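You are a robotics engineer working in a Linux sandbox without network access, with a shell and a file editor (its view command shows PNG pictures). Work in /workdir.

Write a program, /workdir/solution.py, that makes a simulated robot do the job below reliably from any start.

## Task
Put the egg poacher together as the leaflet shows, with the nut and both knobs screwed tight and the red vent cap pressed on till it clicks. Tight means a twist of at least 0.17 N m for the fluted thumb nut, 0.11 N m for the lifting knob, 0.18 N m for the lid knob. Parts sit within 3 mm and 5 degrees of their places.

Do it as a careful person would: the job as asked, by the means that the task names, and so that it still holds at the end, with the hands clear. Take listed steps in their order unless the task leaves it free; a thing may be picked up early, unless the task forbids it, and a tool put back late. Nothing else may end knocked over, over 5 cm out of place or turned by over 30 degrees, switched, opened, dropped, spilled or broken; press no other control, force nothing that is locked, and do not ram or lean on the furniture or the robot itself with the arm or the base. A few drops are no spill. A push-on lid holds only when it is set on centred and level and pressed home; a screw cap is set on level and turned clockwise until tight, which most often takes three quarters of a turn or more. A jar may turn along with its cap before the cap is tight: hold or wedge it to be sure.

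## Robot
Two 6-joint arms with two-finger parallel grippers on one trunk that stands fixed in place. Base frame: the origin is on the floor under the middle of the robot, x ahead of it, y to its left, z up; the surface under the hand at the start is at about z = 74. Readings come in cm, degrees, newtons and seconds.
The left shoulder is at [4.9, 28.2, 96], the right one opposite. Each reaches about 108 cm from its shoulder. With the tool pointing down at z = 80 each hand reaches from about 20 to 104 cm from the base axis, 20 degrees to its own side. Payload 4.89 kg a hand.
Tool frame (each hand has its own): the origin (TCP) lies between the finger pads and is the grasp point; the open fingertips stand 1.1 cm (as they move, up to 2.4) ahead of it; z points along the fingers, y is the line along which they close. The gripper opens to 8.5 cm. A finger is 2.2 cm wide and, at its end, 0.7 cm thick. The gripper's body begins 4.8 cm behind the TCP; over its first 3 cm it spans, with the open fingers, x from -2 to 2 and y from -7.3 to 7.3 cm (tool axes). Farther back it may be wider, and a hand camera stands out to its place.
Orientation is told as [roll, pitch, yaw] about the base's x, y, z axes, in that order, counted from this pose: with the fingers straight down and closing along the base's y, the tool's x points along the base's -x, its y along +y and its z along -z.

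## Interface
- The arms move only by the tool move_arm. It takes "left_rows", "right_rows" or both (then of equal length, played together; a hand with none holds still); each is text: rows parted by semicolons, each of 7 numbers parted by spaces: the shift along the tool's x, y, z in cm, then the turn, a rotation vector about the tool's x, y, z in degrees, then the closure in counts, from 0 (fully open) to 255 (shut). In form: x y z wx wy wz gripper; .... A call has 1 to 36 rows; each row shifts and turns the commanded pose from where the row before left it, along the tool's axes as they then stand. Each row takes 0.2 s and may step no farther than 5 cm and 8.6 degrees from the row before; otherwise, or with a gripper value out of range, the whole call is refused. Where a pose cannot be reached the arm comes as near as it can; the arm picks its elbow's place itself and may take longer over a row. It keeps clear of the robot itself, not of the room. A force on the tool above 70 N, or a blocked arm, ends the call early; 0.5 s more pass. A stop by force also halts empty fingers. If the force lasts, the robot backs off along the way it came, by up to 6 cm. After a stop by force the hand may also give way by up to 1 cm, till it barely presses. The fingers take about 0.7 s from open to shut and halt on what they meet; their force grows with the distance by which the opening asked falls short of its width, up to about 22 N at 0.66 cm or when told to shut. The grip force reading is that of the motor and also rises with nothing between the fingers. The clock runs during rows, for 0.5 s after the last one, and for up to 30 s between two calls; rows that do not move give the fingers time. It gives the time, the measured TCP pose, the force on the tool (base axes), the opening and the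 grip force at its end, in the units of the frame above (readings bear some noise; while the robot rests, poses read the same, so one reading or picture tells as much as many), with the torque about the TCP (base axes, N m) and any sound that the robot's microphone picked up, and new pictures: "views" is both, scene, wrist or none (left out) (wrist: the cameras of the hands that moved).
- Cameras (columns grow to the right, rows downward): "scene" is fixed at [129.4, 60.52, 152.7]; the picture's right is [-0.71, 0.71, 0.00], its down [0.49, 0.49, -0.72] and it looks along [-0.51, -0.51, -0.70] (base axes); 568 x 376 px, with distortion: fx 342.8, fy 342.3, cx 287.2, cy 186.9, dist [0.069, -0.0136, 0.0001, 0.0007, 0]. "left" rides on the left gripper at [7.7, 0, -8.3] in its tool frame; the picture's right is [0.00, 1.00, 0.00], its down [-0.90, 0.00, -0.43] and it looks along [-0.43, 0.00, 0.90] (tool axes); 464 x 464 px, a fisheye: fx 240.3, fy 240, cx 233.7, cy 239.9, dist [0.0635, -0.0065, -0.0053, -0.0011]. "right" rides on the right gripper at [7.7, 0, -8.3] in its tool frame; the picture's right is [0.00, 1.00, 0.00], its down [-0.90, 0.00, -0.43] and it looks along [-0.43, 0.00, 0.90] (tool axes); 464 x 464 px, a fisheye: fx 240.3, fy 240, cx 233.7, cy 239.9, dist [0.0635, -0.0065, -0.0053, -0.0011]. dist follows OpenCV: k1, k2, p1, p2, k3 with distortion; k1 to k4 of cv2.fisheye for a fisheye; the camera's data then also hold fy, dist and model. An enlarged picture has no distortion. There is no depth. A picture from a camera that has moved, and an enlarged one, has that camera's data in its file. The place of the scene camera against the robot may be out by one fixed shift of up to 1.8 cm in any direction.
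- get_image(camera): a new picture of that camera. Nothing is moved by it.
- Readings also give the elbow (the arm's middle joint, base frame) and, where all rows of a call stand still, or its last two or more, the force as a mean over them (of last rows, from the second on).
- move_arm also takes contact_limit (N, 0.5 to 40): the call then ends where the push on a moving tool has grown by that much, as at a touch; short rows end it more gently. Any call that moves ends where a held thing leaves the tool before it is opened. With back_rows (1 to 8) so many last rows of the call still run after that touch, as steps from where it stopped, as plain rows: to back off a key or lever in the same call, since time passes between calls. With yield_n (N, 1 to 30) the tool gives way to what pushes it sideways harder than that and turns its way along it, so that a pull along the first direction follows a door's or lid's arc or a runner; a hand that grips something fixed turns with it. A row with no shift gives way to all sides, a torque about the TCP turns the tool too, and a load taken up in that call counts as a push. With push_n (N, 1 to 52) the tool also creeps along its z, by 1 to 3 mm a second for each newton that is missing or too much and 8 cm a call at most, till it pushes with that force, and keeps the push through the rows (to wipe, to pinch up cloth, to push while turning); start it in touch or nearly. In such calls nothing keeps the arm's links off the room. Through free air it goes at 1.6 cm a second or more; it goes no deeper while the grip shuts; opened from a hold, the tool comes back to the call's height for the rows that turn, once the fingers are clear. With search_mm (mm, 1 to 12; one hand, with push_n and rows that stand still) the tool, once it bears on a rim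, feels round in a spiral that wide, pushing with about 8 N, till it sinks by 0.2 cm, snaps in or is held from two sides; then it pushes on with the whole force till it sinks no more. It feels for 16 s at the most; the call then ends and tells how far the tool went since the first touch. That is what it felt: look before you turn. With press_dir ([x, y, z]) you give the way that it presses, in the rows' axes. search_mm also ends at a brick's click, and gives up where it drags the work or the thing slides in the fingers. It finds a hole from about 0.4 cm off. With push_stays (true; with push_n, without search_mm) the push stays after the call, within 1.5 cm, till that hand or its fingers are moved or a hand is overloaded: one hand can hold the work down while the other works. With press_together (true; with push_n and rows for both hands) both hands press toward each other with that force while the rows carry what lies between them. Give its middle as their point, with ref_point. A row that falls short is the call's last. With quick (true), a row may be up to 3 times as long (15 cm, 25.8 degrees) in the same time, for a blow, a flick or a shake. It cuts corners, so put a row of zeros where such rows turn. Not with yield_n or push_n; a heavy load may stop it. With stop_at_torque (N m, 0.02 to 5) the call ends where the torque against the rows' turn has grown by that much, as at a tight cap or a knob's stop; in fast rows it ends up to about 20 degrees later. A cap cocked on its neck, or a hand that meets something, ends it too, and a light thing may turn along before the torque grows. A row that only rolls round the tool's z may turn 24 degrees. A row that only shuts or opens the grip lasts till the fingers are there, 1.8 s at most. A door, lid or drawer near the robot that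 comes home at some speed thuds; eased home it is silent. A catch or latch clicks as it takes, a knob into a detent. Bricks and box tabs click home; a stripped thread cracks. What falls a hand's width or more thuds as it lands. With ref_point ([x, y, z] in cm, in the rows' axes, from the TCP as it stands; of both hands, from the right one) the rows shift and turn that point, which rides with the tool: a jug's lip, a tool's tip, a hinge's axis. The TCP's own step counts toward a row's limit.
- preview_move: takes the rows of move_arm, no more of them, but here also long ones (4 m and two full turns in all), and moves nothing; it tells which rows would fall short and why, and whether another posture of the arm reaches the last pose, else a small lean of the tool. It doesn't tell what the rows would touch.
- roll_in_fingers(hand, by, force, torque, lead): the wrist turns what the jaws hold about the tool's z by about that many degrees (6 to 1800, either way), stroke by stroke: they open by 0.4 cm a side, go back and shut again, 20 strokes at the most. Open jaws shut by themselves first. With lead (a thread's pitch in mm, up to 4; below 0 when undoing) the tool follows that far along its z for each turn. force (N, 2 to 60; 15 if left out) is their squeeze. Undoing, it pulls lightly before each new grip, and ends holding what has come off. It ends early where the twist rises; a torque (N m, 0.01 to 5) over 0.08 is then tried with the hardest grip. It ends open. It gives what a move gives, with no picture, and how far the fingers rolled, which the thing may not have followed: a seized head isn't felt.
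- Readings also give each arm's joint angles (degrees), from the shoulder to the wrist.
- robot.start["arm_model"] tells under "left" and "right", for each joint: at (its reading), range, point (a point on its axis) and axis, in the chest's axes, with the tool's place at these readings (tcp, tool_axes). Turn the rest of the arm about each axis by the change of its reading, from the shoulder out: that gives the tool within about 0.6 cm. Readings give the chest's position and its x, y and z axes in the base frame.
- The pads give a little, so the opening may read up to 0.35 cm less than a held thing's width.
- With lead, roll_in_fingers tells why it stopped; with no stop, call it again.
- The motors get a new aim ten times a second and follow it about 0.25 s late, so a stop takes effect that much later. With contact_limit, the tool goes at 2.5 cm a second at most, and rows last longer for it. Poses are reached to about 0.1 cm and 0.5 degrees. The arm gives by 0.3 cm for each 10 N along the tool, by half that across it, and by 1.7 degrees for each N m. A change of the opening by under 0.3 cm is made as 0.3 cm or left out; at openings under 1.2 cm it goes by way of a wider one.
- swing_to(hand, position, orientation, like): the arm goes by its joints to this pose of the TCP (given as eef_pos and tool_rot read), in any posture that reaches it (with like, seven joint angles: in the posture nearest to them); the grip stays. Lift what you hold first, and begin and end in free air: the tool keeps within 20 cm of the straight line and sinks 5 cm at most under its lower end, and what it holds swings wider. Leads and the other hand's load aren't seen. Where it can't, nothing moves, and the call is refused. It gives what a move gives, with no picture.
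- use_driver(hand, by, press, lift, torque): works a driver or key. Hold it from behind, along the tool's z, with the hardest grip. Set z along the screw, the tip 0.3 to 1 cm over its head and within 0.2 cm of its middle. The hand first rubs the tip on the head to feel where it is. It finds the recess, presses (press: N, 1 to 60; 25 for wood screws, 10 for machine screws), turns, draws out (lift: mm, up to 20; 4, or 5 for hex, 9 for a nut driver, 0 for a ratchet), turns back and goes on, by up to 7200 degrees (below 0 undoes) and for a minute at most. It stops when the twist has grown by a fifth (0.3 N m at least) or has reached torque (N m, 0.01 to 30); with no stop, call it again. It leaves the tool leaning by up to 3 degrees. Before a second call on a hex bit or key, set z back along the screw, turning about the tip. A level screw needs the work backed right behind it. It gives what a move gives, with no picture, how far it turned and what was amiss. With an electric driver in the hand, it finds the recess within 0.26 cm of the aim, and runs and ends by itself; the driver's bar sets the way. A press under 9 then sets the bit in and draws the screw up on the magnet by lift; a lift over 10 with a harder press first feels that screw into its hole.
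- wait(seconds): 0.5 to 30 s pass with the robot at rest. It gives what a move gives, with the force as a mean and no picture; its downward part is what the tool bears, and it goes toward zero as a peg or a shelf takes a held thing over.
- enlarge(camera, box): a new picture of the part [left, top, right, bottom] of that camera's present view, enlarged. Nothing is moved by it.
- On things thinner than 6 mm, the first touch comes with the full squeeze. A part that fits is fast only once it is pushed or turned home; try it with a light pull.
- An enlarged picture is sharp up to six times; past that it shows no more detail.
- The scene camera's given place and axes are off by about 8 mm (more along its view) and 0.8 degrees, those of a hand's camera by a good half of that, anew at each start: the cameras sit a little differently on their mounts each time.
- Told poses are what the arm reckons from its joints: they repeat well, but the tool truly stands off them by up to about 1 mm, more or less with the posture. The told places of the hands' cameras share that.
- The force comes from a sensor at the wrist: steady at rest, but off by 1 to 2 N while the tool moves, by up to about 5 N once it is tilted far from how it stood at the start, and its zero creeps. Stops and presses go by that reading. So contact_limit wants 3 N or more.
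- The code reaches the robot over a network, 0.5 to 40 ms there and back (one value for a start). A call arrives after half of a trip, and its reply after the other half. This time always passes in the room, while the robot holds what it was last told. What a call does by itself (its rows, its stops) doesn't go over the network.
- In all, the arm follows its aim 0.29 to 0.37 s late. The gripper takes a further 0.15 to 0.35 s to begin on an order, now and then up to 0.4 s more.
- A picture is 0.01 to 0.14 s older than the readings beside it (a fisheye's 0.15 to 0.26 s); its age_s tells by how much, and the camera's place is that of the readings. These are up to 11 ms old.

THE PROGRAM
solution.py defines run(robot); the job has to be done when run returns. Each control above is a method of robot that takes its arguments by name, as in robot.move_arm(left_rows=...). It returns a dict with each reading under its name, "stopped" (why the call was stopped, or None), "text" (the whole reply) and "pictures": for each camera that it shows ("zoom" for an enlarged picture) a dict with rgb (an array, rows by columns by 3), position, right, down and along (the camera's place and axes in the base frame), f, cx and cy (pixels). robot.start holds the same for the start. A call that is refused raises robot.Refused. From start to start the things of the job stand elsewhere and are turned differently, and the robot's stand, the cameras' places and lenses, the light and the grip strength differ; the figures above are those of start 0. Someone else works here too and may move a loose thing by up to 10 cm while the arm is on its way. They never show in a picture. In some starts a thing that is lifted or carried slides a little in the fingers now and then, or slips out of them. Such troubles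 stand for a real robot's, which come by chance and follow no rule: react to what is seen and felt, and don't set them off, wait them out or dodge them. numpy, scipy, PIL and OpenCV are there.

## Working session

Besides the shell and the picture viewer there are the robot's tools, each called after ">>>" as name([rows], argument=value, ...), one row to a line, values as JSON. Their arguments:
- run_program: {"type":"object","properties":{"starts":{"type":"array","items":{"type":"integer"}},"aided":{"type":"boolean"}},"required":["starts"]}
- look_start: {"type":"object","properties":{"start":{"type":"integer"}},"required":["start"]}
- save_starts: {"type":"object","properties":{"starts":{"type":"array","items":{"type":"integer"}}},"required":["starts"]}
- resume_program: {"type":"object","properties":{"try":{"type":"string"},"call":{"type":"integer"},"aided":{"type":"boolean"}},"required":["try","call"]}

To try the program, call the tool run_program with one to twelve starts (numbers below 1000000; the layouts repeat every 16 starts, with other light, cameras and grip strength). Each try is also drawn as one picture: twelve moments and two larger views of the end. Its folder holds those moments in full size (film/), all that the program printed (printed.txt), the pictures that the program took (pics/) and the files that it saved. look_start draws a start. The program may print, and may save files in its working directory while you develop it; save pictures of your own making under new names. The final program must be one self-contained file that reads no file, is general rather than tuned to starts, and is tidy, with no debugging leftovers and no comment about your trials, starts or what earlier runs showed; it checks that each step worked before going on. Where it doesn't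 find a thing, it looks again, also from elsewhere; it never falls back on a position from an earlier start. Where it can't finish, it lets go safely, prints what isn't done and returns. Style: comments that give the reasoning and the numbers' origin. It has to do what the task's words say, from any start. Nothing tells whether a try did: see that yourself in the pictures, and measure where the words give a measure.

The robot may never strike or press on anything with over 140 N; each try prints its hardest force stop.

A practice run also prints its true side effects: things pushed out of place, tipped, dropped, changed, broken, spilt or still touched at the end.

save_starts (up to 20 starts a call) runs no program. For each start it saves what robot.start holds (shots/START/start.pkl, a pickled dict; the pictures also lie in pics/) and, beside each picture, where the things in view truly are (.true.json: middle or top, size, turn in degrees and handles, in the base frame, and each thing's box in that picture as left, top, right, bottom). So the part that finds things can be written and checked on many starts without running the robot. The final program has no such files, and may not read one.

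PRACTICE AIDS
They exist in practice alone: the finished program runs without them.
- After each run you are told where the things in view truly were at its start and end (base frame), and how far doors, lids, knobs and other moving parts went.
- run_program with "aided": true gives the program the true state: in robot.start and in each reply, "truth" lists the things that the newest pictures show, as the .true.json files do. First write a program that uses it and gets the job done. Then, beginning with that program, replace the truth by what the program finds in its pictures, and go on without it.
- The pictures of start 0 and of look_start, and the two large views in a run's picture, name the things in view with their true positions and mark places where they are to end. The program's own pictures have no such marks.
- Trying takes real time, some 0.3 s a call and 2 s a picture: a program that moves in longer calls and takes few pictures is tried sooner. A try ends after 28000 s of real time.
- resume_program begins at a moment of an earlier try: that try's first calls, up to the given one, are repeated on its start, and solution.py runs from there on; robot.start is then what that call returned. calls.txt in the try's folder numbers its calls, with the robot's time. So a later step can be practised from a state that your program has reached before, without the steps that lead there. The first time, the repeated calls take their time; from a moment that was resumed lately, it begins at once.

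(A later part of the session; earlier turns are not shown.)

```bash
cd /workdir; cat src/80_job*
```

```text
# ----------------------------------------------------------------------------
# The job
# ----------------------------------------------------------------------------

# The measured radius and height (cm) of the stud that a small part goes on.
STUDS = {NUT: (0.3, 0.8), LIFTING_KNOB: (0.395, 0.7), LID_KNOB: (0.39, 0.88), CAP: (0.4, 0.8)}
# The pitch (cm) is measured; tight (N m) is the task's. The trivet and the lid would
# turn along, so they are pressed down (N) while the thread runs and as it tightens.
Thread = namedtuple("Thread", "pitch tight running_push tightening_push")
# seats are poses in the frame of the part named by on. The part is brought in
# rise cm above its seat and can first touch entry cm above it. It is in if it
# comes to rest between the heights rests: one that is well past its entry slides
# home by itself, and one that goes deeper has caught and swung in the fingers.
Step = namedtuple("Step", "kind on seats rise entry rests thread", defaults=[(-0.35, 0.55), None])


def any_turn(x, z):
    return [level(x, 0, z, a) for a in ALL_ROUND]


CUP_STEP = Step(CUP, PLATE, [level(0, 0, -2.3, a) @ shift(HOLE_RING) for a in HOLES], 8.0, 3.2)
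STEPS = [
    Step(HANDLE, PAN, [HANDLE_SEAT], 4.5, 2.4),
    Step(NUT, PAN, any_turn(13.6, 6.2), 3.5, 0.8, (0.4, 1.0), Thread(0.11, 0.17, 2, 2)),
    Step(TRIVET, PAN, [level(0, 0, 0.4, a) for a in (0, 120, 240)], 8.5, 6.7),
    Step(PLATE, TRIVET, [level(0, 0, 3.25, a) for a in (0, 90, 180, 270)], 5.5, 3.4),
    Step(LIFTING_KNOB, PLATE, any_turn(0, 1.85), 4.0, 0.8, (0.4, 1.0), Thread(0.12, 0.11, 8, 18)),
    CUP_STEP, CUP_STEP, CUP_STEP, CUP_STEP,
    Step(LID, PAN, [level(0, 0, 6.3, VENT)], 4.0, 0.9, (-0.35, 0.25)),
    Step(GUARD, LID, any_turn(0, 4.82), 5.0, 2.1),
    Step(LID_KNOB, LID, any_turn(0, 6.02), 4.0, 0.9, (0.3, 1.0), Thread(0.12, 0.18, 11, 24)),
    Step(CAP, LID, any_turn(6.0, 3.02), 4.0, 0.9, (-0.2, 0.45)),
]
STEP_OF = {step.kind: step for step in STEPS}
SEATED = 0.25            # cm; the task allows 0.3
MOST_SLIDE = 0.45        # cm; a part that has slid farther is set down and taken anew
MOST_SHIFT, MOST_TURN = 0.15, 2.5        # half of what the task allows
SIDE_STEP = 0.12         # cm; about what a chamfer makes up for
SIDE_STEPS = [(0, 0), (0, 0), (1, 0), (-1, 0), (0, 1), (0, -1), (0, 0), (1, 1), (-1, -1), (1, -1), (-1, 1)]
LEAST_TURNS = 2          # half of what the shortest thread takes
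ROLL_A_ROW = 20          # degrees; 24 are allowed
HARD_GRIP = 3.0          # the cost from which a grip is so strained that the part is better swept nearer
ATTEMPTS = 14           # at one step, counting its checks
TABLE = 74.0             # the stated height; the survey measures it


class Fitter(Handler):
    def place_of(self, kind):
        """Where a part sits in the finished poacher."""
        step = STEP_OF.get(kind)
        return self.place_of(step.on) @ step.seats[0] if step else self.the(PAN).pose

    def goal_of(self, step):
        poses = self.place_of(step.on) @ np.array(step.seats)
        taken = [rider.pose for rider in self.the(step.on).riders if rider.kind is step.kind]
        free = np.array([pose for pose in poses if all(flat_gap(pose, other) > 2 for other in taken)])
        return Goal(free, raised(free, step.rise), [g for g in step.kind.grips if g.fits], step.thread is not None)

    def shut_in(self, kind):
        """The loose parts that this one, in its place, would touch or make hard to grip."""
        later = self.supposing([p for p in self.parts if p.kind is not kind] + [Part(kind, self.place_of(kind))])
        for part in self.parts:
            if part.loose and part.kind is not kind:
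                apart = later.the(kind).distance(apply(part.pose, part.kind.shape.corners)).min()
                if apart < 1.5 or (apart < 15 and later.ease(part) > max(2.5, self.ease(part) + 0.3)):
                    yield part

    def aside(self, part):
        return self.detour(part, part.pose, self.goal_of(STEP_OF[part.kind]))

    def next_move(self, parts, goal):
        """The next move that brings one of parts toward the goal: the part to move,
        the move, and whether it ends at the goal."""
        moves = [(part, move, True) for part in parts if (move := self.direct(part, part.pose, goal))]
        moves = moves or [(part, move, False) for part in parts if (move := self.detour(part, part.pose, goal))]
        if moves:
            return min(moves, key=lambda option: option[1].cost)
        for other in sorted(self.parts, key=lambda other: flat_gap(other.pose, parts[0].pose)):
            if other.loose and other is not parts[0] and flat_gap(other.pose, parts[0].pose) < 30:
                without = self.supposing([part for part in self.parts if part is not other])
                if without.ease(parts[0]) < np.inf and (move := self.aside(other)):
                    return other, move, False
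        return parts[0], self.stand(parts[0], self.takes(parts[0])), False

    def fetch(self, kind, goal):
        """Takes a part with a grip that suits the goal; gives the hand and the pose to go to."""
        for _ in range(8):
            self.put_right()
            part, move, final = self.next_move([part for part in self.parts if part.kind is kind and part.loose], goal)
            self.take(part, move)
            if final:
                return move.hand, move.goal
            self.put_down(move.hand, move.goal)
        raise Trouble(f"the {kind.name} could not be brought within reach")

    def make_room(self, kind):
        """Moves away the loose parts that this one would shut in."""
        for part in list(self.shut_in(kind)):
            if move := self.aside(part):
                self.take(part, move)
                self.put_down(move.hand, move.goal)

    def sweep_in(self):
        """While the handle is still loose, pushes into reach with it what lies too far off."""
        for part in self.parts:
            while (part.loose and part.kind not in (HANDLE, TRIVET) and part.swept < 3
                   and self.ease_alone(part, part.pose) > HARD_GRIP and (goal := self.sweeps(part))):
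                part.swept += 1
                hand, start = self.fetch(HANDLE, goal)
                stroke = goal.entries[self.goal_costs(hand, hand.part, hand.grip, goal).argmin()] @ inv(start)
                self.touch_down(hand, start)
                # It glides just over the table, so as to catch even a flat part.
                hand.line(raised(hand.pose, 0.12 - GIVE[2] * hand.push), still=1)
                hand.line(stroke @ hand.aim, 0.4, contact_limit=2 * TOUCH)
                part.pose, part.lost = stroke @ part.pose, True
                hand.line(shift(*-0.15 * stroke[:3, 3]) @ raised(hand.aim, 0.3), 0.5)
                hand.line(hand.aim @ shift(z=-BACK_OFF))
                self.park(hand, False)
                self.put_right()

    def look_pose(self, hand, kind, hover):
        """From where the hand sees the seat. The handle hides the pins below it and
        the lid the whole pan, so these two are held to one side."""
        if kind is HANDLE:
            poses = np.array([hover @ shift(y=y) for y in (5, -5)])
        elif kind is LID:
            axis = level(*self.the(PAN).pose[:3, 3])
            aside = shift(*(-10 * hover[:3, 0] * [1, 1, 0] + 8 * UP)) @ hover
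            poses = np.array([axis @ turn(z=a) @ inv(axis) @ aside for a in sorted(range(-180, 180, 30), key=abs)])
        else:
            return hover
        costs = self.pose_costs(hand, poses, hand.opening, [hand.part], self.load_of(hand))
        return poses[np.argmin(costs + 0.15 * np.arange(len(poses)))]

    def find_stud(self, hand, seat, radius, height):
        """A stud must be met within 0.15 cm, so the seat is corrected by a close-up of the stud alone."""
        shape = Shape([stud(radius, 0, height)], floor=-1)
        views = [hand.close_up(apply(seat, shape.corners))]
        for span in (0.45, 1.0):     # the wider the search, the more other edges may pass for the stud
            found, share = fit(shape, views, search(shape, views, [seat], span, 0.03), np.eye(6, 2) * 0.1, (3, 2.5))
            if share > 0.5:
                return found
        return seat

    def insert(self, hand, step, seat):
        """Lines the held part up with its seat by sight, and lowers it in; what catches is tried again."""
        part, kind, base = hand.part, step.kind, self.the(step.on)
        for _ in range(6):
            self.travel(hand, self.look_pose(hand, kind, raised(base.pose @ seat @ hand.hold, step.rise)))
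            if self.see_hold(hand) > MOST_SLIDE:
                raise Trouble(f"the {kind.name} has slid in the fingers")
            before = base.pose
            focus = (base.pose @ seat)[:3, 3] + min(step.entry, 2.4) * UP
            self.measure(hand, base, 1.0, 0, None if step.thread or step.on is PAN else focus)
            if kind is LID:      # the bit of rim in view only shows that the pan is still there
                base.move(before)
            goal = self.find_stud(hand, base.pose @ seat, *STUDS[kind]) if kind in STUDS else base.pose @ seat
            goal = shift(*part.allowance) @ goal
            if kind in (HANDLE, LID):
                self.travel(hand, raised(goal @ hand.hold, step.rise))
            left = self.lower(hand, goal, step.entry + 0.4)
            if step.rests[0] < left < step.rests[1]:
                part.join(base, seat if kind is CUP else step.seats[0])
                if not step.thread or self.start_thread(hand, step.thread):
                    return
                part.part_from_base()
                hand.tare = None
            self.allow_for_catch(hand)
            hand.line(raised(hand.pose, step.rise - left), 0.5)
        self.doubt_pan()
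        raise Trouble(f"the {kind.name} does not go in")

    def allow_for_catch(self, hand):
        """A wall or a chamfer pushes the hand the way that the part should go. Without
        such a push, the next tries go once more by sight and then a little to each side."""
        part, pushed = hand.part, np.zeros(2) if hand.tare is None else (hand.force - hand.tare)[:2]
        part.catches += 1
        if np.linalg.norm(pushed) > 1.3 and np.linalg.norm(part.allowance) < 2.5 * SIDE_STEP:
            part.allowance = part.allowance + SIDE_STEP * pushed / np.linalg.norm(pushed)
        else:
            part.allowance = SIDE_STEP * np.array(SIDE_STEPS[part.catches % len(SIDE_STEPS)])

    def free_roll(self, hand, way):
        """How far the wrist can roll from here, clockwise (way 1) or back (-1)."""
        angles = np.arange(5, 340, 5)
        poses = np.array([hand.aim @ turn(z=way * a) for a in angles])
        q, ok = hand.arm.solve(poses)
        # Where the arm has little room already, it is enough not to lose any.
        room = self.arm_room(hand, q, hand.grip.opening, [hand.part])
        ok &= room > min(LEAST_ROOM, room[0] - 0.1)
        return 5 * int(np.argmin(np.r_[ok, False]))

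    def regrip(self, hand, tool):
        """Opens, rolls back as far as the wrist can by whole flats, and shuts again about tool."""
        period = hand.part.kind.period or 5
        unloaded = raised(hand.aim, GIVE[2] * hand.push)
        hand.play([unloaded])
        hand.move_fingers(hand.grip.opening)
        hand.tare = None
        angle = self.free_roll(hand, -1) // period * period
        rows = math.ceil(angle / ROLL_A_ROW)
        hand.play([hand.aim @ turn(z=-angle * k / rows) for k in range(1, rows + 1)], still=1)
        hand.settle(tool_pose(tool, yaw_of(hand.pose)))
        hand.tare, zero = hand.force, hand.torque[2]
        hand.move_fingers(0)
        self.check_hold(hand)
        return zero

    def start_thread(self, hand, thread):
        """Makes the first stroke about the part's own axis, however it lies in the fingers, and gives
        whether the thread has taken. If not, the part would fall off as soon as the fingers open."""
        # The fingers centre it between them; any offset seen that way is the camera's error.
        hand.hold = hand.hold @ shift(y=inv(hand.hold)[1, 3])
        axis = level(*hand.held_pose[:3, 3])
        first = raised(hand.aim, GIVE[2] * (hand.push - min(thread.running_push, 5)))
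        angles = np.arange(8, self.free_roll(hand, 1), 8)
        hand.play([first] + [axis @ level(0, 0, -thread.pitch * a / 360, -a) @ inv(axis) @ first for a in angles],
                  stop_at_torque=0.12)
        hand.part.turns, down = 0, hand.aim
        # Once the pads have given, a pull meets at least the 4 N that the lid
        # weighs, or plate and trivet together; a free hand reads up to 1.1 N.
        for lift in GIVE[2] * (hand.push + 7) + np.array([0, 0.15, 0.3, 0.6]):
            hand.play([raised(down, lift)], still=4)
            self.check_hold(hand)
            if hand.push < -2.2:
                hand.line(down, 0.15, still=1)
                return True
        return False

    def screw(self, hand, thread):
        """Runs the held nut or knob down its thread, stroke by stroke, and tightens it."""
        part, lift = hand.part, hand.grip.hold[2, 3]
        x, y, height = hand.held_pose[:3, 3] + lift * UP
        home = (part.base.pose @ part.seat)[2, 3] + lift
        hand.hold = hand.grip.hold
        # Every thread is home within seven turns.
        for _ in range(16):
            zero = self.regrip(hand, (x, y, max(height, home)))
            pressed = raised(hand.aim, -GIVE[2] * thread.running_push)
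            angle = self.free_roll(hand, 1)
            angles = np.linspace(0, angle, math.ceil(angle / ROLL_A_ROW) + 1)
            reply = hand.play([pressed] + [pressed @ level(0, 0, thread.pitch * a / 360, a) for a in angles],
                              stop_at_torque=min(0.65 * thread.tight, 0.09))
            height = hand.pose[2, 3]
            part.turns += angle / 360 * (not reply["stopped"])
            if reply["stopped"] or height < home + 0.05:
                if self.free_roll(hand, 1) < 45:
                    zero = self.regrip(hand, (x, y, max(height, home)))
                if self.tighten(hand, thread, zero, (x, y, max(height, home))):
                    # The hand's height alone may mislead, since the pads creep up on the part.
                    if part.turns < LEAST_TURNS and height > home + SEATED + 0.1:
                        self.unscrew(hand, thread)
                        raise Trouble(f"the {part.kind.name} was stuck above its seat")
                    part.fast = True
                    return
        raise Trouble(f"the {part.kind.name} does not get tight")

    def unscrew(self, hand, thread):
        """Turns the held nut or knob back till it comes off."""
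        hand.play([raised(hand.aim, GIVE[2] * hand.push)])
        hand.tare = None
        for _ in range(2):
            hand.call("roll_in_fingers", hand=hand.name, by=-1800, lead=-10 * thread.pitch, force=30)
            if hand.opening < hand.grip.width + 0.3:
                hand.part.part_from_base()
                hand.line(raised(hand.pose, 3), 0.5)
                return

    def tighten(self, hand, thread, zero, tool):
        """Turns on by small steps, reading the twist at rest, till it is well over
        the task's figure: the reading is uncertain by 0.03 N m."""
        aim = raised(hand.aim, GIVE[2] * (hand.push - thread.tightening_push))
        twists = []
        for angle in range(0, 42, 3):
            hand.play([aim @ turn(z=angle)], still=2)
            twists.append(hand.torque[2] - zero)
            if twists[-1] > thread.tight + 0.06:
                return True
        if hand.part.kind is NUT and max(twists) > 0.1:
            return self.wring(hand, thread, tool)
        return max(twists) > thread.tight + 0.035

    def wring(self, hand, thread, tool):
        """On the smooth nut a weak grip slips little above the task's figure. But the nut creeps on
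        under the slipping fingers, by about 1 degree or 0.01 N m for each 300 degrees of theirs.
        The pads relax as soon as the wrist halts, so only the higher readings tell the twist."""
        twists = []
        for _ in range(10):
            zero = self.regrip(hand, tool)
            aim = hand.aim
            for angle in range(15, self.free_roll(hand, 1) + 1, 15):
                hand.play([aim @ turn(z=angle)])
                twists.append(hand.torque[2] - zero)
                crept = 0.01 * 15 * len(twists) / 300
                if len(twists) >= 10 and np.percentile(twists, 80) + crept > thread.tight + 0.04:
                    return True
        return False

    def press_cap(self, cap):
        """Presses the cap home with the shut fingertips, harder by steps, till it snaps on."""
        tip = cap.pose[:3, 3] + (tip_ahead(0) + CAP.shape.corners[:, 2].max()) * UP
        tools = np.array([tool_pose(tip, yaw) for yaw in ALL_ROUND])
        options = [(cost + gap(hand.pose, tool)[1] / 200 + flat_gap(hand.pose, tool) / 50, hand, tool)
                   for hand in self.hands for cost, tool in zip(self.pose_costs(hand, tools, 0, [cap]), tools)]
        _, hand, tool = min(options, key=lambda option: option[0])
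        self.travel(hand, raised(tool, 4), 0)
        hand.settle(raised(tool, 1.8))
        hand.tare, hand.heard = hand.force, ""
        hand.line(raised(tool, -0.2), 0.1, contact_limit=TOUCH)
        # Push fits take up to 45 N, so a cap that bears more without a sound is on already.
        for _ in range(10):
            cap.fast = "snap" in hand.heard or "click" in hand.heard or hand.push > 48
            if cap.fast or hand.pose[2, 3] < tool[2, 3] - 0.6:
                break
            hand.line(raised(hand.aim, -GIVE[2] * min(10, 53 - hand.push)), 0.1, still=2)
        cap.fast &= abs(hand.pose[2, 3] - tool[2, 3]) < SEATED + 0.1
        hand.line(raised(hand.pose, 4), 0.4)
        hand.tare = None

    def install(self, step):
        """Brings a part to its place and leaves it there."""
        if step.kind is HANDLE:
            self.sweep_in()
        if step.kind in (HANDLE, LID):
            self.make_room(step.kind)
        hand, place = self.fetch(step.kind, self.goal_of(step))
        part, base, seat = hand.part, self.the(step.on), inv(self.place_of(step.on)) @ place
        base.recount_turn(self.place_of(step.on))
        try:
            self.insert(hand, step, seat)
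        except Trouble:
            # A trivet dropped over the pan may land in its place, where a search could hardly tell it from the floor.
            if step.kind is TRIVET and part.lost and flat_gap(part.pose, place) < 12:
                part.pose, part.lost = base.pose @ seat, False
                part.join(base, step.seats[0])
            raise
        if step.thread:
            self.screw(hand, step.thread)
        self.leave_seated(hand)

    def leave_seated(self, hand):
        part = hand.part
        self.let_go(hand, raised(hand.pose, BACK_OFF))
        part.pose = part.base.pose @ part.seat

    def finish(self, part):
        """Makes sure that a part sits as it should, and puts right what doesn't."""
        thread = STEP_OF[part.kind].thread
        for _ in range(5):
            correction = self.inspect(part)
            if thread and not part.fast:
                hand, grip = self.best_grip(part, part.pose[None], True)
                self.seize(part, hand, grip)
                hand.tare = hand.force
                self.screw(hand, thread)
                self.leave_seated(hand)
            elif part.kind is CAP and not part.fast:
                self.press_cap(part)
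            elif correction:
                self.adjust(part, correction)
            else:
                part.checked = True
                return
        raise Trouble(f"the {part.kind.name} does not sit as it should")

    def tell_quarter(self, hand, plate):
        """The plate looks alike after a quarter turn, but the trivet that the knob has
        clamped to it doesn't. Its arms show through the holes till the cups are in."""
        views = self.views_of(hand, plate.base, 1.0)
        plate.recount_turn(max((plate.pose @ turn(z=angle) for angle in range(0, 360, 90)),
                               key=lambda pose: fit(TRIVET.shape, views, pose @ inv(plate.seat), 0.3 * UPRIGHT)[1]))

    def see_seated(self, hand, part):
        """Measures a fitted part and what it sits on; gives whether it is there."""
        kind, base, pan = part.kind, part.base, self.the(PAN)
        if self.the(LID).loose:
            self.measure(hand, pan, 1.0)
        if base is not pan:
            self.measure(hand, base, 1.0, 180 * (kind in (LIFTING_KNOB, LID_KNOB)))
        if kind is LIFTING_KNOB and base.riders == [part]:
            self.tell_quarter(hand, base)
        views = self.views_of(hand, part, 1.0)
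        pose, _ = locate(kind, views, part.pose, 0.8, 180 if STEP_OF[kind].thread or kind is TRIVET else 10,
                         DROOPING if kind is HANDLE else UPRIGHT)
        there = shows(part, views, pose) and flat_gap(pose, base.pose @ part.seat) < 0.6
        if there:
            part.pose = level(*pose[:2, 3], part.pose[2, 3], yaw_of(pose))
        return there or part.fast and kind is not CAP        # a tight thread has been felt, and needs no picture

    def inspect(self, part):
        """Looks at a fitted part from above, if need be from two sides. Gives the shift and turn that
        would set it straight, or None if it is. With a knob that is the part which it holds
        fast: tightening may have turned that along."""
        kind, base = part.kind, part.base
        judged = base if kind in (LIFTING_KNOB, LID_KNOB) else part
        point = judged.middle if kind is HANDLE else np.r_[judged.pose[:2, 3], judged.middle[2]]
        hand = self.go_to_see(point, 20 + judged.kind.shape.radius)
        if not (self.see_seated(hand, part)
                or self.see_seated(self.go_to_see(point, 20 + judged.kind.shape.radius, yaw_of(hand.pose) + 90), part)):
            part.part_from_base()
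            part.lost = True
            raise Trouble(f"the {kind.name} is not in its place")
        if kind is CUP and self.correction(base):      # the cup has turned the plate
            self.the(LIFTING_KNOB).checked = False
        if kind in (TRIVET, PLATE, CUP):
            return self.correction(part, base.pose @ part.seat, kind is TRIVET)
        return self.correction(base) if judged is base else None

    def correction(self, part, place=None, shifts=True):
        """The shift and turn that bring a part to its place, or None if they are small.
        A part that hangs in a hole or on a stud can only be turned. With its knob on, the plate
        turns the trivet along, and the two together fit the leaflet in one way only."""
        place = self.place_of(part.kind) if place is None else place
        off = (place - part.pose)[:2, 3] * shifts
        angle = wrap(yaw_of(place) - yaw_of(part.pose), 360 if part.riders else part.kind.period)
        # What rides on the plate or the lid sits up to 6 cm from its middle, and shifts as it turns.
        most_turn = math.degrees(MOST_SHIFT / 6) if part.riders else MOST_TURN
        return (off, angle) if abs(angle) > most_turn or np.linalg.norm(off) > MOST_SHIFT else None

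    def adjust(self, part, correction):
        """Grips a seated part, lifts it a little with what hangs on it, and sets it straight."""
        off, angle = correction
        shares = np.linspace(0, 1, math.ceil(abs(angle) / 15) + 2)
        poses = np.array([shift(*off * k) @ part.pose @ turn(z=angle * k) for k in shares])
        hand, grip = self.best_grip(part, poses)
        tools = poses @ grip.hold
        self.travel(hand, tools[0] @ shift(z=-BACK_OFF), grip.opening)
        self.grasp(hand, part, grip, tools[0])
        lifted = raised(tools, 0.25)
        hand.line(lifted[0], 0.1)
        hand.play([pose for a, b in zip(lifted, lifted[1:]) for pose in straight(a, b, 0.1, 5)], still=1)
        hand.line(tools[-1], 0.1, still=1, contact_limit=TOUCH + 2)
        hand.move_fingers(grip.opening)
        hand.line(raised(hand.pose, BACK_OFF), 0.8)
        judged = part.base if STEP_OF[part.kind].thread else part
        judged.move(poses[-1] @ inv(part.pose) @ judged.pose)

    def to_do(self):
        """The leaflet's steps whose parts have not been seen to sit as they should, each with its part if it is on."""
        joined, steps = [part for part in self.parts if part.base], []
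        for step in STEPS:
            part = next((part for part in joined if part.kind is step.kind), None)
            joined = [other for other in joined if other is not part]
            steps += [(step, part)] * (part is None or not part.checked)
        return steps

    def assemble(self):
        """Works through the leaflet; after any trouble it takes up the first open step again."""
        attempts, fewest = 0, len(STEPS)
        while steps := self.to_do():
            if len(steps) < fewest:
                attempts, fewest = 0, len(steps)
            (step, part), attempts = steps[0], attempts + 1
            if attempts > ATTEMPTS:
                raise Trouble(f"the {step.kind.name} could not be fitted")
            try:
                self.put_right()
                if part and part.base:
                    self.finish(part)
                else:
                    self.install(step)
            except SETBACKS as trouble:
                print(f"Trying again, since {trouble}.")

    def clear_hands(self):
        """Lets go of what is still held, and takes the hands away."""
        for hand in self.hands:
            try:
                self.empty(hand)
                self.rest(hand)
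            except Trouble:
                hand.line(hand.aim @ shift(z=-2 * BACK_OFF), contact_limit=2 * TOUCH)


def run(robot):
    fitter = Fitter([Hand(robot, name) for name in ("left", "right")], TABLE)
    try:
        try:
            fitter.survey()
        except SETBACKS as trouble:
            print(f"Looking over the table again, since {trouble}.")
            fitter.survey()
        fitter.assemble()
        print("The egg poacher is put together.")
    except SETBACKS as trouble:
        print(f"Stopped, since {trouble}. Not done:", ", ".join(step.kind.name for step, _ in fitter.to_do()))
    fitter.clear_hands()
```

```bash
cd /workdir; cat src/60_work.py src/70_fit.py
```

```text
# ----------------------------------------------------------------------------
# Moving about, and finding out where things are
# ----------------------------------------------------------------------------

# TCP places (x, y to the hand's own side, height over the table) that together
# show all that the arms reach; the later ones are for a second look.
LOOKOUTS = [(60, 12, 36), (84, 12, 32), (84, 42, 32), (58, 45, 34)]
MORE_LOOKOUTS = [(45, 30, 38), (72, 28, 33), (72, 0, 34), (72, 58, 33), (90, 28, 31), (42, 55, 36)]
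LEAST_SCORE = 0.55       # a part in plain view scores over 0.7 by its colours
LEAST_SHARE = 0.42       # and shows edges along over half its outline; a wrong one seldom 0.4
SURE_SHARE = 0.58        # and hardly ever this much
FAINT = 0.2              # the score of the faintest patch that is worth a look, and of a mere guess

Finding = namedtuple("Finding", "merit part hand view")
Clue = namedtuple("Clue", "score middle span")
Hint = namedtuple("Hint", "merit pose view floor")


def shows(part, views, pose):
    """The share of the part's outline that the pictures show at this pose, or 0 if it is too small. More is
    asked of a coloured part that stands free, which has edges all round, and of the loose handle, half of
    whose outline fits any straight edge."""
    plain = part.kind in HUE_OF and not part.fallen or part.kind is HANDLE and part.loose
    share = evidence(part.look.shape, views, pose)[1]
    return share if share > (SURE_SHARE if plain else LEAST_SHARE) else 0


def all_round(kind, pose):
    """The corners of a pan whose bracket may lie anywhere around it."""
    return np.vstack([apply(pose @ turn(z=a), kind.shape.corners) for a in range(0, 360, 45)])


def alike(kind, other):
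    """Whether two different kinds are so near in size that one may be taken for the other."""
    return kind is not other and 2 / 3 < kind.shape.radius / other.shape.radius < 3 / 2


def best_choice(findings):
    """The findings that best fill the leaflet's list without standing on one another. A lid
    may pass for a better pan than the pan itself, so each is also tried as the first choice."""
    clashes = {(a.part, b.part) for a in findings for b in findings if a is b or a.part.covers(b.part.middle)}

    def taking(order):
        chosen = []
        for finding in order:
            part, others = finding.part, [other.part for other in chosen]
            if (sum(other.kind is part.kind for other in others) < COUNTS[part.kind]
                    and not any((part, other) in clashes or (other, part) in clashes for other in others)):
                chosen.append(finding)
        return chosen

    order, best = sorted(findings, key=lambda finding: -finding.merit), []
    for first in order:
        best = max(best, taking([first] + best + order), key=lambda chosen: sum(f.merit for f in chosen))
    return best


class Surveyor(Planner):
    def rest_pose(self, hand):
        """Out to its own side and high, where it hides nothing and leaves the other hand the table."""
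        return tool_pose((48, math.copysign(58, hand.arm.shoulder[1]), self.table + 38), 0)

    def load_of(self, hand):
        if not hand.part:
            return None
        balls = hand.part.kind.balls.copy()
        balls[:, :3] = apply(inv(hand.hold), balls[:, :3])
        return balls

    def check_hold(self, hand):
        """The fingers shut further if the part has left them."""
        part = hand.part
        if part and hand.opening < 0.6 * hand.grip.width:
            if part.base:
                part.part_from_base()
            part.pose = hand.held_pose
            part.pose = shift(*part.middle[:2], self.table) @ shift(*-part.kind.shape.middle[:2])
            part.lost, hand.part, hand.tare = True, None, None
            if flat_gap(part.pose, self.the(PAN).pose) < 20 and self.the(LID).loose:      # it may have struck the cups
                for other in self.parts:
                    other.checked &= other.kind is not CUP
            raise Trouble(f"the {part.kind.name} has slipped out of the fingers")

    def rest(self, hand):
        if gap(hand.pose, self.rest_pose(hand))[0] > 3:
            self.drive(hand, self.rest_pose(hand), hand.opening)

    def travel(self, hand, goal, opening=None):
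        """Brings a hand to goal by a free way; the other one makes room first."""
        for other in self.hands:
            if other is not hand:
                self.rest(other)
        self.drive(hand, goal, hand.opening if opening is None else opening)

    def drive(self, hand, goal, opening):
        way = self.way(hand, hand.pose, goal, max(opening, hand.opening), [hand.part], self.load_of(hand))
        if way is None:
            raise Trouble("there is no free way")
        if not hand.part:
            hand.set_closure(opening)
        hand.tare = None
        reply = hand.play(paced(way, 3.0 if hand.part else 4.0), still=2)
        self.check_hold(hand)
        if reply["stopped"]:
            raise Trouble(f"the {hand.name} arm was stopped: {reply['stopped']}")

    def viewpoint(self, hand, point, yaw, lean, distance):
        """The tool's pose that has point in the middle of the picture."""
        pose = tool_pose((0, 0, 0), yaw, lean)
        camera = pose @ hand.camera
        return shift(*(point - distance * camera[:3, 2] - camera[:3, 3])) @ pose

    def heading_to(self, hand, point):
        return math.degrees(math.atan2(*(point - hand.arm.shoulder)[1::-1]))

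    def go_to_see(self, point, distance, heading=None, lean=0, part=None):
        """Brings a camera about that far from point, as nearly as it can with this heading
        (else its arm's) and lean, and so that nothing hides the part. Gives its hand."""
        options = []
        for hand in self.hands:
            first = self.heading_to(hand, point) if heading is None else heading
            angles = list(itertools.product(range(-150, 181, 30), (0, -12, 12, 24)))
            poses = np.array([self.viewpoint(hand, point, first + a, b, distance) for a, b in angles])
            costs = self.pose_costs(hand, poses, FULL_OPENING, [part])
            costs += [abs(a) / 150 + abs(b - lean) / 30 for a, b in angles]
            if part:
                sights = point + np.linspace(0.1, 0.7, 30)[:, None] * ((poses @ hand.camera)[:, None, :3, 3] - point)
                costs += np.maximum(1 - self.room(sights, 0, [part]), 0)
            options += [(cost + flat_gap(hand.pose, pose) / 100, hand, pose)
                        for cost, pose in zip(costs, poses) if np.isfinite(cost)]
        if not options:
            raise Trouble("no camera can be brought there")
        _, hand, pose = min(options, key=lambda option: option[0])
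        self.travel(hand, pose, FULL_OPENING)
        return hand

    def lookouts(self, places):
        """Visits these lookouts with each hand, as far as it can."""
        for hand in self.hands:
            for x, y, height in places:
                pose = tool_pose((x, math.copysign(y, hand.arm.shoulder[1]), self.table + height), 0)
                if np.isfinite(self.pose_costs(hand, pose[None], FULL_OPENING)[0]):
                    self.travel(hand, pose, FULL_OPENING)
                    yield hand

    def on_table(self, view, pose):
        """The pose moved along the line of sight till it stands on the table."""
        way = pose[:3, 3] - view.pose[:3, 3]
        return level(*(pose[:3, 3] + way * (self.table - pose[2, 3]) / way[2]), yaw_of(pose))

    def scan(self, hand, view, kinds, known):
        """Takes a close look at whatever resembles one of kinds and is not a known part."""
        hues, findings = HueMap(view, self.table), []
        for kind in kinds:
            for score, _, pose in hues.sightings(kind, COUNTS[kind] + 1):
                part = Part(kind, pose)
                sure = known + [finding.part for finding in findings if finding.merit > 0.6]
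                if score < LEAST_SCORE or any(o.covers(part.middle) and not alike(o.kind, kind) for o in sure):
                    continue
                close = hand.close_up(all_round(kind, pose) if kind is PAN else apply(pose, kind.shape.corners), 1.5)
                pose, share = identify(kind, close, pose)
                if share > LEAST_SHARE:
                    findings.append(Finding(score * share, Part(kind, self.on_table(close, pose)), hand, close))
        return findings

    def survey(self):
        """Finds every part and the leaflet, and calibrates both hand cameras."""
        self.parts = [Part(UNSEEN, shift(z=self.table))]
        views, findings, chosen = [], [], []
        for places in (LOOKOUTS, MORE_LOOKOUTS):
            for hand in self.lookouts(places):
                views.append(hand.picture())
                findings += self.scan(hand, views[-1], COUNTS, [f.part for f in findings if f.merit > 0.6])
            chosen = best_choice(findings)
            missing = [kind.name for kind, count in COUNTS.items() if sum(c.part.kind is kind for c in chosen) < count]
            if not missing:
                break
        else:
            raise Trouble(f"the {' and the '.join(missing)} could not be found")
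        self.parts = [Part(LEAFLET, find_leaflet(views, self.table))] + [finding.part for finding in chosen]

        self.table = float(np.mean([self.calibrate(hand) for hand in self.hands[::-1]]))
        for view in views:
            hand = min(self.hands, key=lambda h: np.linalg.norm(view.told[:3, 3] - h.arm.shoulder))
            view.pose = view.told @ hand.mount
        self.the(LEAFLET).pose = find_leaflet(views, self.table)
        for _, part, hand, view in chosen:
            seen = inv(view.pose) @ part.pose
            view.pose = view.told @ hand.mount
            part.pose = self.on_table(view, view.pose @ seen)
        corners = np.vstack([apply(part.pose, part.kind.shape.corners)[:, :2]
                             for part in self.parts if part.kind is not LEAFLET])
        self.bare = corners[ConvexHull(corners).vertices]
        self.look_at_each()

    def look_at_each(self):
        """From a lookout a small part may be placed 2 cm wrongly, which is too much to tell
        whether it is within reach or in the way. So each one is measured from near by."""
        self.find_pan()
        for part in sorted(self.parts, key=lambda part: part.middle[1]):
            if part.loose:
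                with suppress(Trouble):      # it is then looked for
                    self.measure(self.go_to_see(part.middle, 20 + part.kind.shape.radius, part=part), part, 2.0, 180)

    def calibrate(self, hand):
        """Measures how the camera sits on its mount, by looking at one part
        from five sides. Gives the height of the part's foot: the table's."""
        orbit = [(-110, 0, 1.15), (-55, 20, 0.9), (0, -20, 1.1), (55, 15, 0.9), (110, 0, 1.15)]
        tours = []
        for part in self.parts:
            if part.kind in (PLATE, CUP, LID):
                heading, distance = self.heading_to(hand, part.middle), 20 + part.kind.shape.radius
                poses = np.array([self.viewpoint(hand, part.middle, heading + a, lean, distance * k)
                                  for a, lean, k in orbit])
                costs = self.pose_costs(hand, poses, FULL_OPENING)
                tours.append((np.minimum(costs, 3).sum() + 2 * (part.kind is LID), part, poses[np.isfinite(costs)]))
        for _, part, poses in sorted(tours, key=lambda tour: tour[0]):
            views = []
            for pose in poses:
                self.travel(hand, pose, FULL_OPENING)
                views.append(hand.close_up(apply(part.pose, part.kind.shape.corners), 2.0))
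            if len(views) >= 3:
                mount, pose, share = fit_mount(part.kind.shape, views, part.pose)
                if share > 0.7:
                    hand.mount = mount
                    return pose[2, 3]
        raise Trouble(f"the {hand.name} camera could not be calibrated")

    def screens(self, part, eye):
        """The solids of other parts that stand in front of this one, and the share of it that they leave in sight."""
        corners = apply(part.pose, part.look.shape.corners)
        probes, found = corners[::len(corners) // 150 + 1], []
        seen = np.ones(len(probes), bool)
        for other in self.parts:
            if other is not part and not other.astray and other.kind is not part.look.includes:
                back = inv(other.pose)
                for solid in other.kind.shape.solids:
                    hidden = solid.hides(apply(back, probes), apply(back, eye), 0.3)
                    found += [(solid, other.pose)] * bool(hidden.any())
                    seen &= ~hidden
        return found, seen.mean()

    def views_of(self, hand, part, margin, focus=None):
        """Close-ups of a part and of a spot on it; the parts in front of it become blinds."""
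        if hand.part:
            hand.part.pose = hand.held_pose
        views = [hand.close_up(apply(part.pose, patch), margin) for patch in part.look.patches]
        views += [] if focus is None else [hand.close_up(focus[None])]
        screens, _ = self.screens(part, views[0].pose[:3, 3])
        for view in views:
            view.blinds += screens
        return views

    def measure(self, hand, part, span=1.2, sweep=0.0, focus=None):
        """Corrects the pose of a part that stands where it was, or near by."""
        views = self.views_of(hand, part, span, focus)
        pose, _ = locate(part.look, views, part.pose, span, 0 if part.fallen else sweep, on_the_level(part.pose))
        if not shows(part, views, pose):
            part.lost = True
            raise Trouble(f"the {part.kind.name} is not where it was")
        part.move(pose)

    def searching(self, point):
        """Brings a camera over point from several sides, then over the whole table."""
        for distance, heading in ((32, None), (38, 80), (38, -80)):
            with suppress(Trouble):
                yield self.go_to_see(point, distance, heading)
        yield from self.lookouts(LOOKOUTS + MORE_LOOKOUTS)

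    def room_for(self, part, poses):
        """How far a lost part would be from the known ones; below 0 it would sink into them."""
        known = self.supposing([other for other in self.parts if not other.astray])
        return known.room(place_balls(poses, part.kind.balls), part.kind.balls[:, 3])

    def could_rest(self, part, pose):
        """Whether it would neither float nor sink. Bodies are told as solid, so a
        part in a hollow seems to sink by up to half its radius."""
        room, height = self.room_for(part, pose[None])[0], part.kind.shape.lowest(pose) - self.table
        stands = height < 0.8 and (part.kind.girth or abs(wrap(tilt_of(pose), 90)) < 8)      # else it must lean
        return height > -0.5 and room > -0.5 * (1 + part.kind.shape.radius) and bool(stands or room < 0.8)

    def clues(self, view, part, last):
        """Where a lost part may lie: at patches of its hue that no other part explains, on the table or
< truncated lines 284-325 >
... views[1:], apply(pose if hint.floor is None else hint.pose, kind.shape.middle)
        starts = guesses(kind, views, middle, 2.5, hint.floor)
        fits = [climb(kind, views, start) for start in starts]
        fits += settled(kind, views, [hint.pose] + starts, hint.floor)
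        pose = max([pose] + [found for found, _ in fits],
                   key=lambda pose: (self.could_rest(part, pose), math.prod(evidence(kind.whole, views, pose))))
        part.fallen = tilt_of(pose) > 5 or pose[2, 3] > self.table + 0.4 or flat_gap(pose, self.the(PAN).pose) < 9
        if part.fallen:
            part.pose, _ = locate(kind, views, pose, 0.3, 180, ANY_POSE)
        else:
            part.pose, _ = locate(kind, views, level(*pose[:2, 3], self.table, yaw_of(pose)), 0.3, 180)
        part.fallen |= bool(self.uncovering(part))
        return self.could_rest(part, part.pose) * shows(part, views, part.pose)

    def on_the_table(self, point):
        """Whether a point lies near the part of the table that is known, and not on the leaflet's
        pictures. Farther out there may be things in the arms' way that were never looked at."""
        beyond = -cv2.pointPolygonTest(self.bare.astype(np.float32), point[:2], True)
        return beyond < 15 and not self.the(LEAFLET).covers(point)

    def peeks(self, part, last):
        """Under the pan's bracket and handle, a small part shows only to a slanting look from the side."""
        pan = self.the(PAN).pose
        for x, side in itertools.product((13, 21), (90, -90)):
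            middle = apply(pan, (x, 0, part.kind.shape.middle[2]))
            if part.kind.girth and math.dist(middle[:2], last[:2, 3]) < 20:
                with suppress(Trouble):
                    yield self.go_to_see(middle, 24, yaw_of(pan) + side, 24, part), [Clue(FAINT, middle, 4.5)]

    def leads(self, part, last):
        """Brings a camera to one place after another; gives its hand and the clues
        to a lost part that it has in view. No spot comes up more than twice."""
        tried = []
        for count, hand in enumerate(self.searching(part.middle)):
            view = hand.picture()
            clues = [clue for clue in self.clues(view, part, last) if view.inside(view.pixels(clue.middle), 40)
                     and self.on_the_table(clue.middle) and sum(math.dist(clue.middle, old) < 2 for old in tried) < 2]
            tried += [clue.middle for clue in clues]
            yield hand, clues
            if count == 0:
                yield from self.peeks(part, last)

    def find_again(self, part):
        """Looks for a loose part that was moved or has fallen, first at the likeliest and nearest
        spots. A doubtful find is taken only when the whole search has brought no better one."""
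        last, finds = part.pose, []
        for hand, clues in self.leads(part, last):
            hints = [self.hint(hand, part, clue) for clue in clues]
            for hint in sorted(hints, key=lambda hint: flat_gap(hint.pose, last) / 100 - hint.merit)[:3]:
                with suppress(Trouble):      # a false hint may lie out of reach
                    if hint.merit > FAINT + LEAST_SHARE - 0.05 and (share := self.examine(part, hint)):
                        finds.append((share, part.pose, part.fallen))
                        if share > SURE_SHARE:
                            part.lost = False
                            return
            part.pose = last
        if not finds:
            raise Trouble(f"the {part.kind.name} was not found again")
        _, part.pose, part.fallen = max(finds, key=lambda find: find[0])
        part.lost = False

    def find_pan(self):
        """Looks for the pan by its edges, since what is in it changes its colours."""
        pan = self.the(PAN)
        last, look = pan.pose, HANDLED_PAN if pan.riders else PAN      # even a loose handle shows the turn best
        for hand in self.searching(pan.middle):
            pose = search(look.shape, [hand.picture()], [last @ turn(z=a) for a in range(-90, 91, 4)], 12, 0.5, 80)
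            pan.move(locate(look, [hand.close_up(all_round(look, pose), 1.5)], pose, 1.5, 180)[0])
            pose, share = locate(pan.look, self.views_of(hand, pan, 1.0), pan.pose, 1.0, 10)
            if share > LEAST_SHARE + 0.1:
                pan.move(pose)
                for part in self.parts:
                    part.lost &= part.loose
                return
            pan.move(last)
        raise Trouble("the pan was not found")

    def doubt_pan(self):
        """The pan may have been turned, which hardly shows from near by. Once the lid is on, that is seen instead."""
        self.the(PAN).lost |= self.the(LID).loose

    def look_around(self, point):
        """Makes sure of the parts that may have been moved, by up to 10 cm, into the way of a hand at point."""
        for part in self.parts:
            if (part.loose or part.kind is PAN) and not part.lost and part.distance(point[None])[0] < 16:
                with suppress(Trouble):
                    self.measure(self.go_to_see(part.middle, 20 + part.kind.shape.radius, part=part), part, sweep=10)

# ----------------------------------------------------------------------------
# Handling: taking a part, seeing how it lies in the fingers, setting it down
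# ----------------------------------------------------------------------------

BEYOND = 0.6             # cm past its goal that a part is lowered if it meets nothing: twice the error of its hold


def in_fingers(hold):
    """How a held part can stray: it slides along the pads and swings about the
    line through them; across them it can only seem to move."""
    x, y, z = hold[:3, :3].T
    swing = np.r_[np.cross(apply(hold, (0, 0, 1)), y) * math.radians(1), y]
    return np.array([np.r_[0.15 * x, 0, 0, 0], np.r_[0.15 * z, 0, 0, 0], 1.5 * swing,
                     np.r_[0.03 * y, 0, 0, 0], np.r_[0, 0, 0, 0.5 * z]]).T


class Handler(Surveyor):
    def seize(self, part, hand, grip):
        """Grips a part and sees how it lies in the fingers."""
        kind, planned = part.kind, part.pose
        back = planned @ grip.hold @ shift(z=-BACK_OFF)
        sweep = 180 if kind in (CUP, LID, NUT, LIFTING_KNOB) else 10
        part.misses.append((hand, planned @ grip.hold))      # unless all goes well
        if self.screens(part, (back @ hand.camera)[:3, 3])[1] > 0.6 or not part.loose:
            self.travel(hand, back, grip.opening)
            self.measure(hand, part, sweep=sweep)
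        else:                # from there it is hidden, so it is measured first from another side
            self.measure(self.go_to_see(part.middle, 18 + kind.shape.radius, part=part), part, sweep=sweep)
            self.travel(hand, back, grip.opening)
        far, angle = gap(planned, part.pose)
        if angle > 35 or (far > 0.5 or angle > 4) and self.table_costs(hand, part, part.pose, [grip])[0] == np.inf:
            raise Trouble(f"the {kind.name} needs another grip")
        self.grasp(hand, part, grip, part.pose @ grip.hold)
        part.misses = []
        # The fingers have centred the part, and turned it if it has flats.
        views = self.views_of(hand, part, 0.7)
        pose, share = locate(kind, views, part.pose, 0.5, 25 * (kind is PLATE), on_the_level(part.pose))
        if share > LEAST_SHARE:
            part.pose = pose
        hand.part, hand.grip, hand.hold = part, grip, inv(part.pose) @ hand.pose
        pose, share = fit(kind.shape, views, part.pose, in_fingers(hand.hold))
        hand.taken = hand.hold, inv(part.pose) @ pose, share

    def take(self, part, move):
        hand = move.hand
        self.seize(part, hand, move.grip)
        hand.line(hand.aim @ shift(z=-BACK_OFF), 0.8)
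        self.check_hold(hand)

    def grasp(self, hand, part, grip, tool):
        """Comes in along the fingers and shuts them; backs out if they meet anything or nothing."""
        hand.settle(tool @ shift(z=1 - BACK_OFF))
        if not hand.line(tool, 0.5, contact_limit=TOUCH + 2)["stopped"] and gap(hand.pose, tool)[0] < 0.5:
            if gap(hand.pose, tool)[0] > 0.15:
                hand.settle(tool)
            hand.move_fingers(0)
            # The pads give by up to 0.35 cm, and a cup gripped across its rim gives too.
            # Rolled fingers meet a part's sides at heights up to 1.5 cm apart, and stay wider.
            if 0.92 * grip.width - 0.35 < hand.opening < grip.width + 0.35 + 1.5 * abs(tool[2, 1]):
                return
            hand.move_fingers(grip.opening)
        hand.line(tool @ shift(z=-BACK_OFF), 0.8)
        part.lost = part.loose
        if part.loose:
            self.look_around(tool[:3, 3])
        raise Trouble(f"the {part.kind.name} was not gripped")

    def see_hold(self, hand):
        """Sees how the held part lies now; gives by how much it has slid since it was taken (cm).
        The same fit was made then, so the fit's own error cancels."""
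        self.check_hold(hand)
        shape, (hold, bias, first_share) = hand.part.kind.shape, hand.taken
        expected, views = hand.pose @ inv(hold), self.views_of(hand, hand.part, 1.0)
        pose, share = fit(shape, views, expected, in_fingers(hold))
        if share < 0.85 * first_share:
            grain = max(0.1, shape.radius / 45)
            steps = math.degrees(1.3 * grain / shape.radius) * np.arange(-9, 10)
            turned = [hand.pose @ turn(y=swing, z=spin) @ inv(hold)
                      for swing in steps[abs(steps) < 15] for spin in steps[abs(steps) < 5]]
            found = ranked(shape, views, turned, 1.0, grain, 80, hand.pose[:3, [0, 2]].T)[0]
            searched = fit(shape, views, found, in_fingers(hold))
            pose, share = searched if searched[1] > share + 0.05 else (pose, share)
        if share < 0.55 * first_share:
            return np.inf
        hand.hold = bias @ inv(pose) @ hand.pose
        return np.linalg.norm(apply(hand.held_pose, shape.corners) - apply(expected, shape.corners), axis=1).max()

    def lower(self, hand, goal, height):
        """Lowers the held part from height above goal till it touches; gives the height that is left."""
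        above, hand.tare = raised(goal @ hand.hold, height), None
        if not hand.line(above, 0.5, contact_limit=TOUCH + 2)["stopped"]:
            hand.settle(above)
            self.check_hold(hand)
            hand.tare = hand.force
            depth = height + BEYOND
            hand.line(raised(hand.aim, -depth), max(0.1, depth / (ROWS_A_CALL - 1)), contact_limit=TOUCH)
        self.check_hold(hand)
        return hand.held_pose[2, 3] - goal[2, 3]

    def let_go(self, hand, back):
        """Opens without pressing, and draws the hand away to the pose back."""
        hand.part.pose = hand.held_pose
        if hand.push > 3:
            hand.line(raised(hand.aim, -GIVE[2] * (1 - hand.push)))
        hand.move_fingers(hand.grip.opening)
        hand.part = hand.tare = None
        hand.line(back, 0.8, still=1)

    def touch_down(self, hand, pose):
        """Brings the held part down on the table at pose, by touch. Gives whether it lies as planned."""
        kind, back = hand.part.kind, pose @ hand.hold @ shift(z=-BACK_OFF)
        self.travel(hand, back)
        seen = self.see_hold(hand) < np.inf
        left = self.lower(hand, pose, 1.5)
        # If its hold is not known, an early touch may also be its own hanging edge.
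        if left > (1.0 if seen else 1.0 + 0.25 * kind.shape.radius):
            self.blocked.append(apply(pose, kind.shape.corners))
            hand.line(back, 0.5)
            raise Trouble("something lies on the spot")
        return seen and abs(left) < 0.4

    def put_down(self, hand, pose, doubted=False):
        """Sets the held part on the table; a doubted or tilted one is then looked at from all sides."""
        part = hand.part
        part.lost = not self.touch_down(hand, pose) or doubted or tilt_of(pose) > 1
        self.let_go(hand, hand.pose @ shift(z=-BACK_OFF))
        part.pose, part.fallen = level(*part.pose[:2, 3], self.table, yaw_of(part.pose)), False
        if not part.lost and self.screens(part, (hand.pose @ hand.camera)[:3, 3])[1] > 0.6:
            self.measure(hand, part, sweep=10)

    def park(self, hand, doubted=True):
        """Sets what the hand holds on a free spot near by."""
        hand.part.pose = hand.held_pose
        move = self.stand(hand.part, [Move(0, hand, hand.grip._replace(hold=hand.hold), None)])
        self.put_down(hand, move.goal, doubted)

    def turn_pan(self, angle):
        """Turns the pan on the spot by its handle, which even without the nut sits snugly on two pins."""
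        pan, handle = self.the(PAN), self.the(HANDLE)
        turns = np.array([pan.pose @ turn(z=a) @ inv(pan.pose) for a in np.linspace(0, angle, 26)])
        hand, grip = self.best_grip(handle, turns[::5] @ handle.pose)
        tools = turns @ handle.pose @ grip.hold
        self.travel(hand, tools[0] @ shift(z=-BACK_OFF), grip.opening)
        self.grasp(hand, handle, grip, tools[0])
        hand.play(tools, still=1, contact_limit=4 * TOUCH)
        turned = hand.pose @ inv(tools[0]) @ pan.pose
        pan.move(level(*turned[:2, 3], self.table, yaw_of(turned)))
        hand.move_fingers(grip.opening)
        hand.line(hand.aim @ shift(z=-BACK_OFF), 0.8)
        self.find_pan()

    def stand_up(self, part):
        """Sets a fallen part on a free spot. If the pan has to be turned off it, that is turned back."""
        if angle := self.uncovering(part):
            self.blocked.append(self.under_handle())
            self.turn_pan(angle)
        part.lost = True         # if no grip is found, it is looked at anew
        move = self.stand(part, self.takes(part))
        part.lost = False
        if self.the(PAN).distance(part.middle[None])[0] < 5:     # it slides at less force than the fingers can feel
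            self.doubt_pan()
        self.take(part, move)
        self.put_down(move.hand, move.goal, True)
        if angle:
            self.turn_pan(-angle)

    def empty(self, hand):
        self.check_hold(hand)
        if hand.part and hand.part.base:      # it may be on its thread
            self.let_go(hand, raised(hand.pose, BACK_OFF))
        elif hand.part:
            self.park(hand)

    def put_right(self):
        """Empties the hands, looks for what was missed, and stands up what has fallen."""
        for hand in self.hands:
            self.empty(hand)
        for _ in range(6):
            if any(part.lost and not part.loose for part in self.parts):
                self.find_pan()
            for part in self.parts:
                if part.lost:
                    self.find_again(part)
            fallen = [part for part in self.parts if part.fallen]
            if not fallen:
                return
            self.stand_up(fallen[0])
        raise Trouble(f"the {fallen[0].kind.name} can't be stood up")
```

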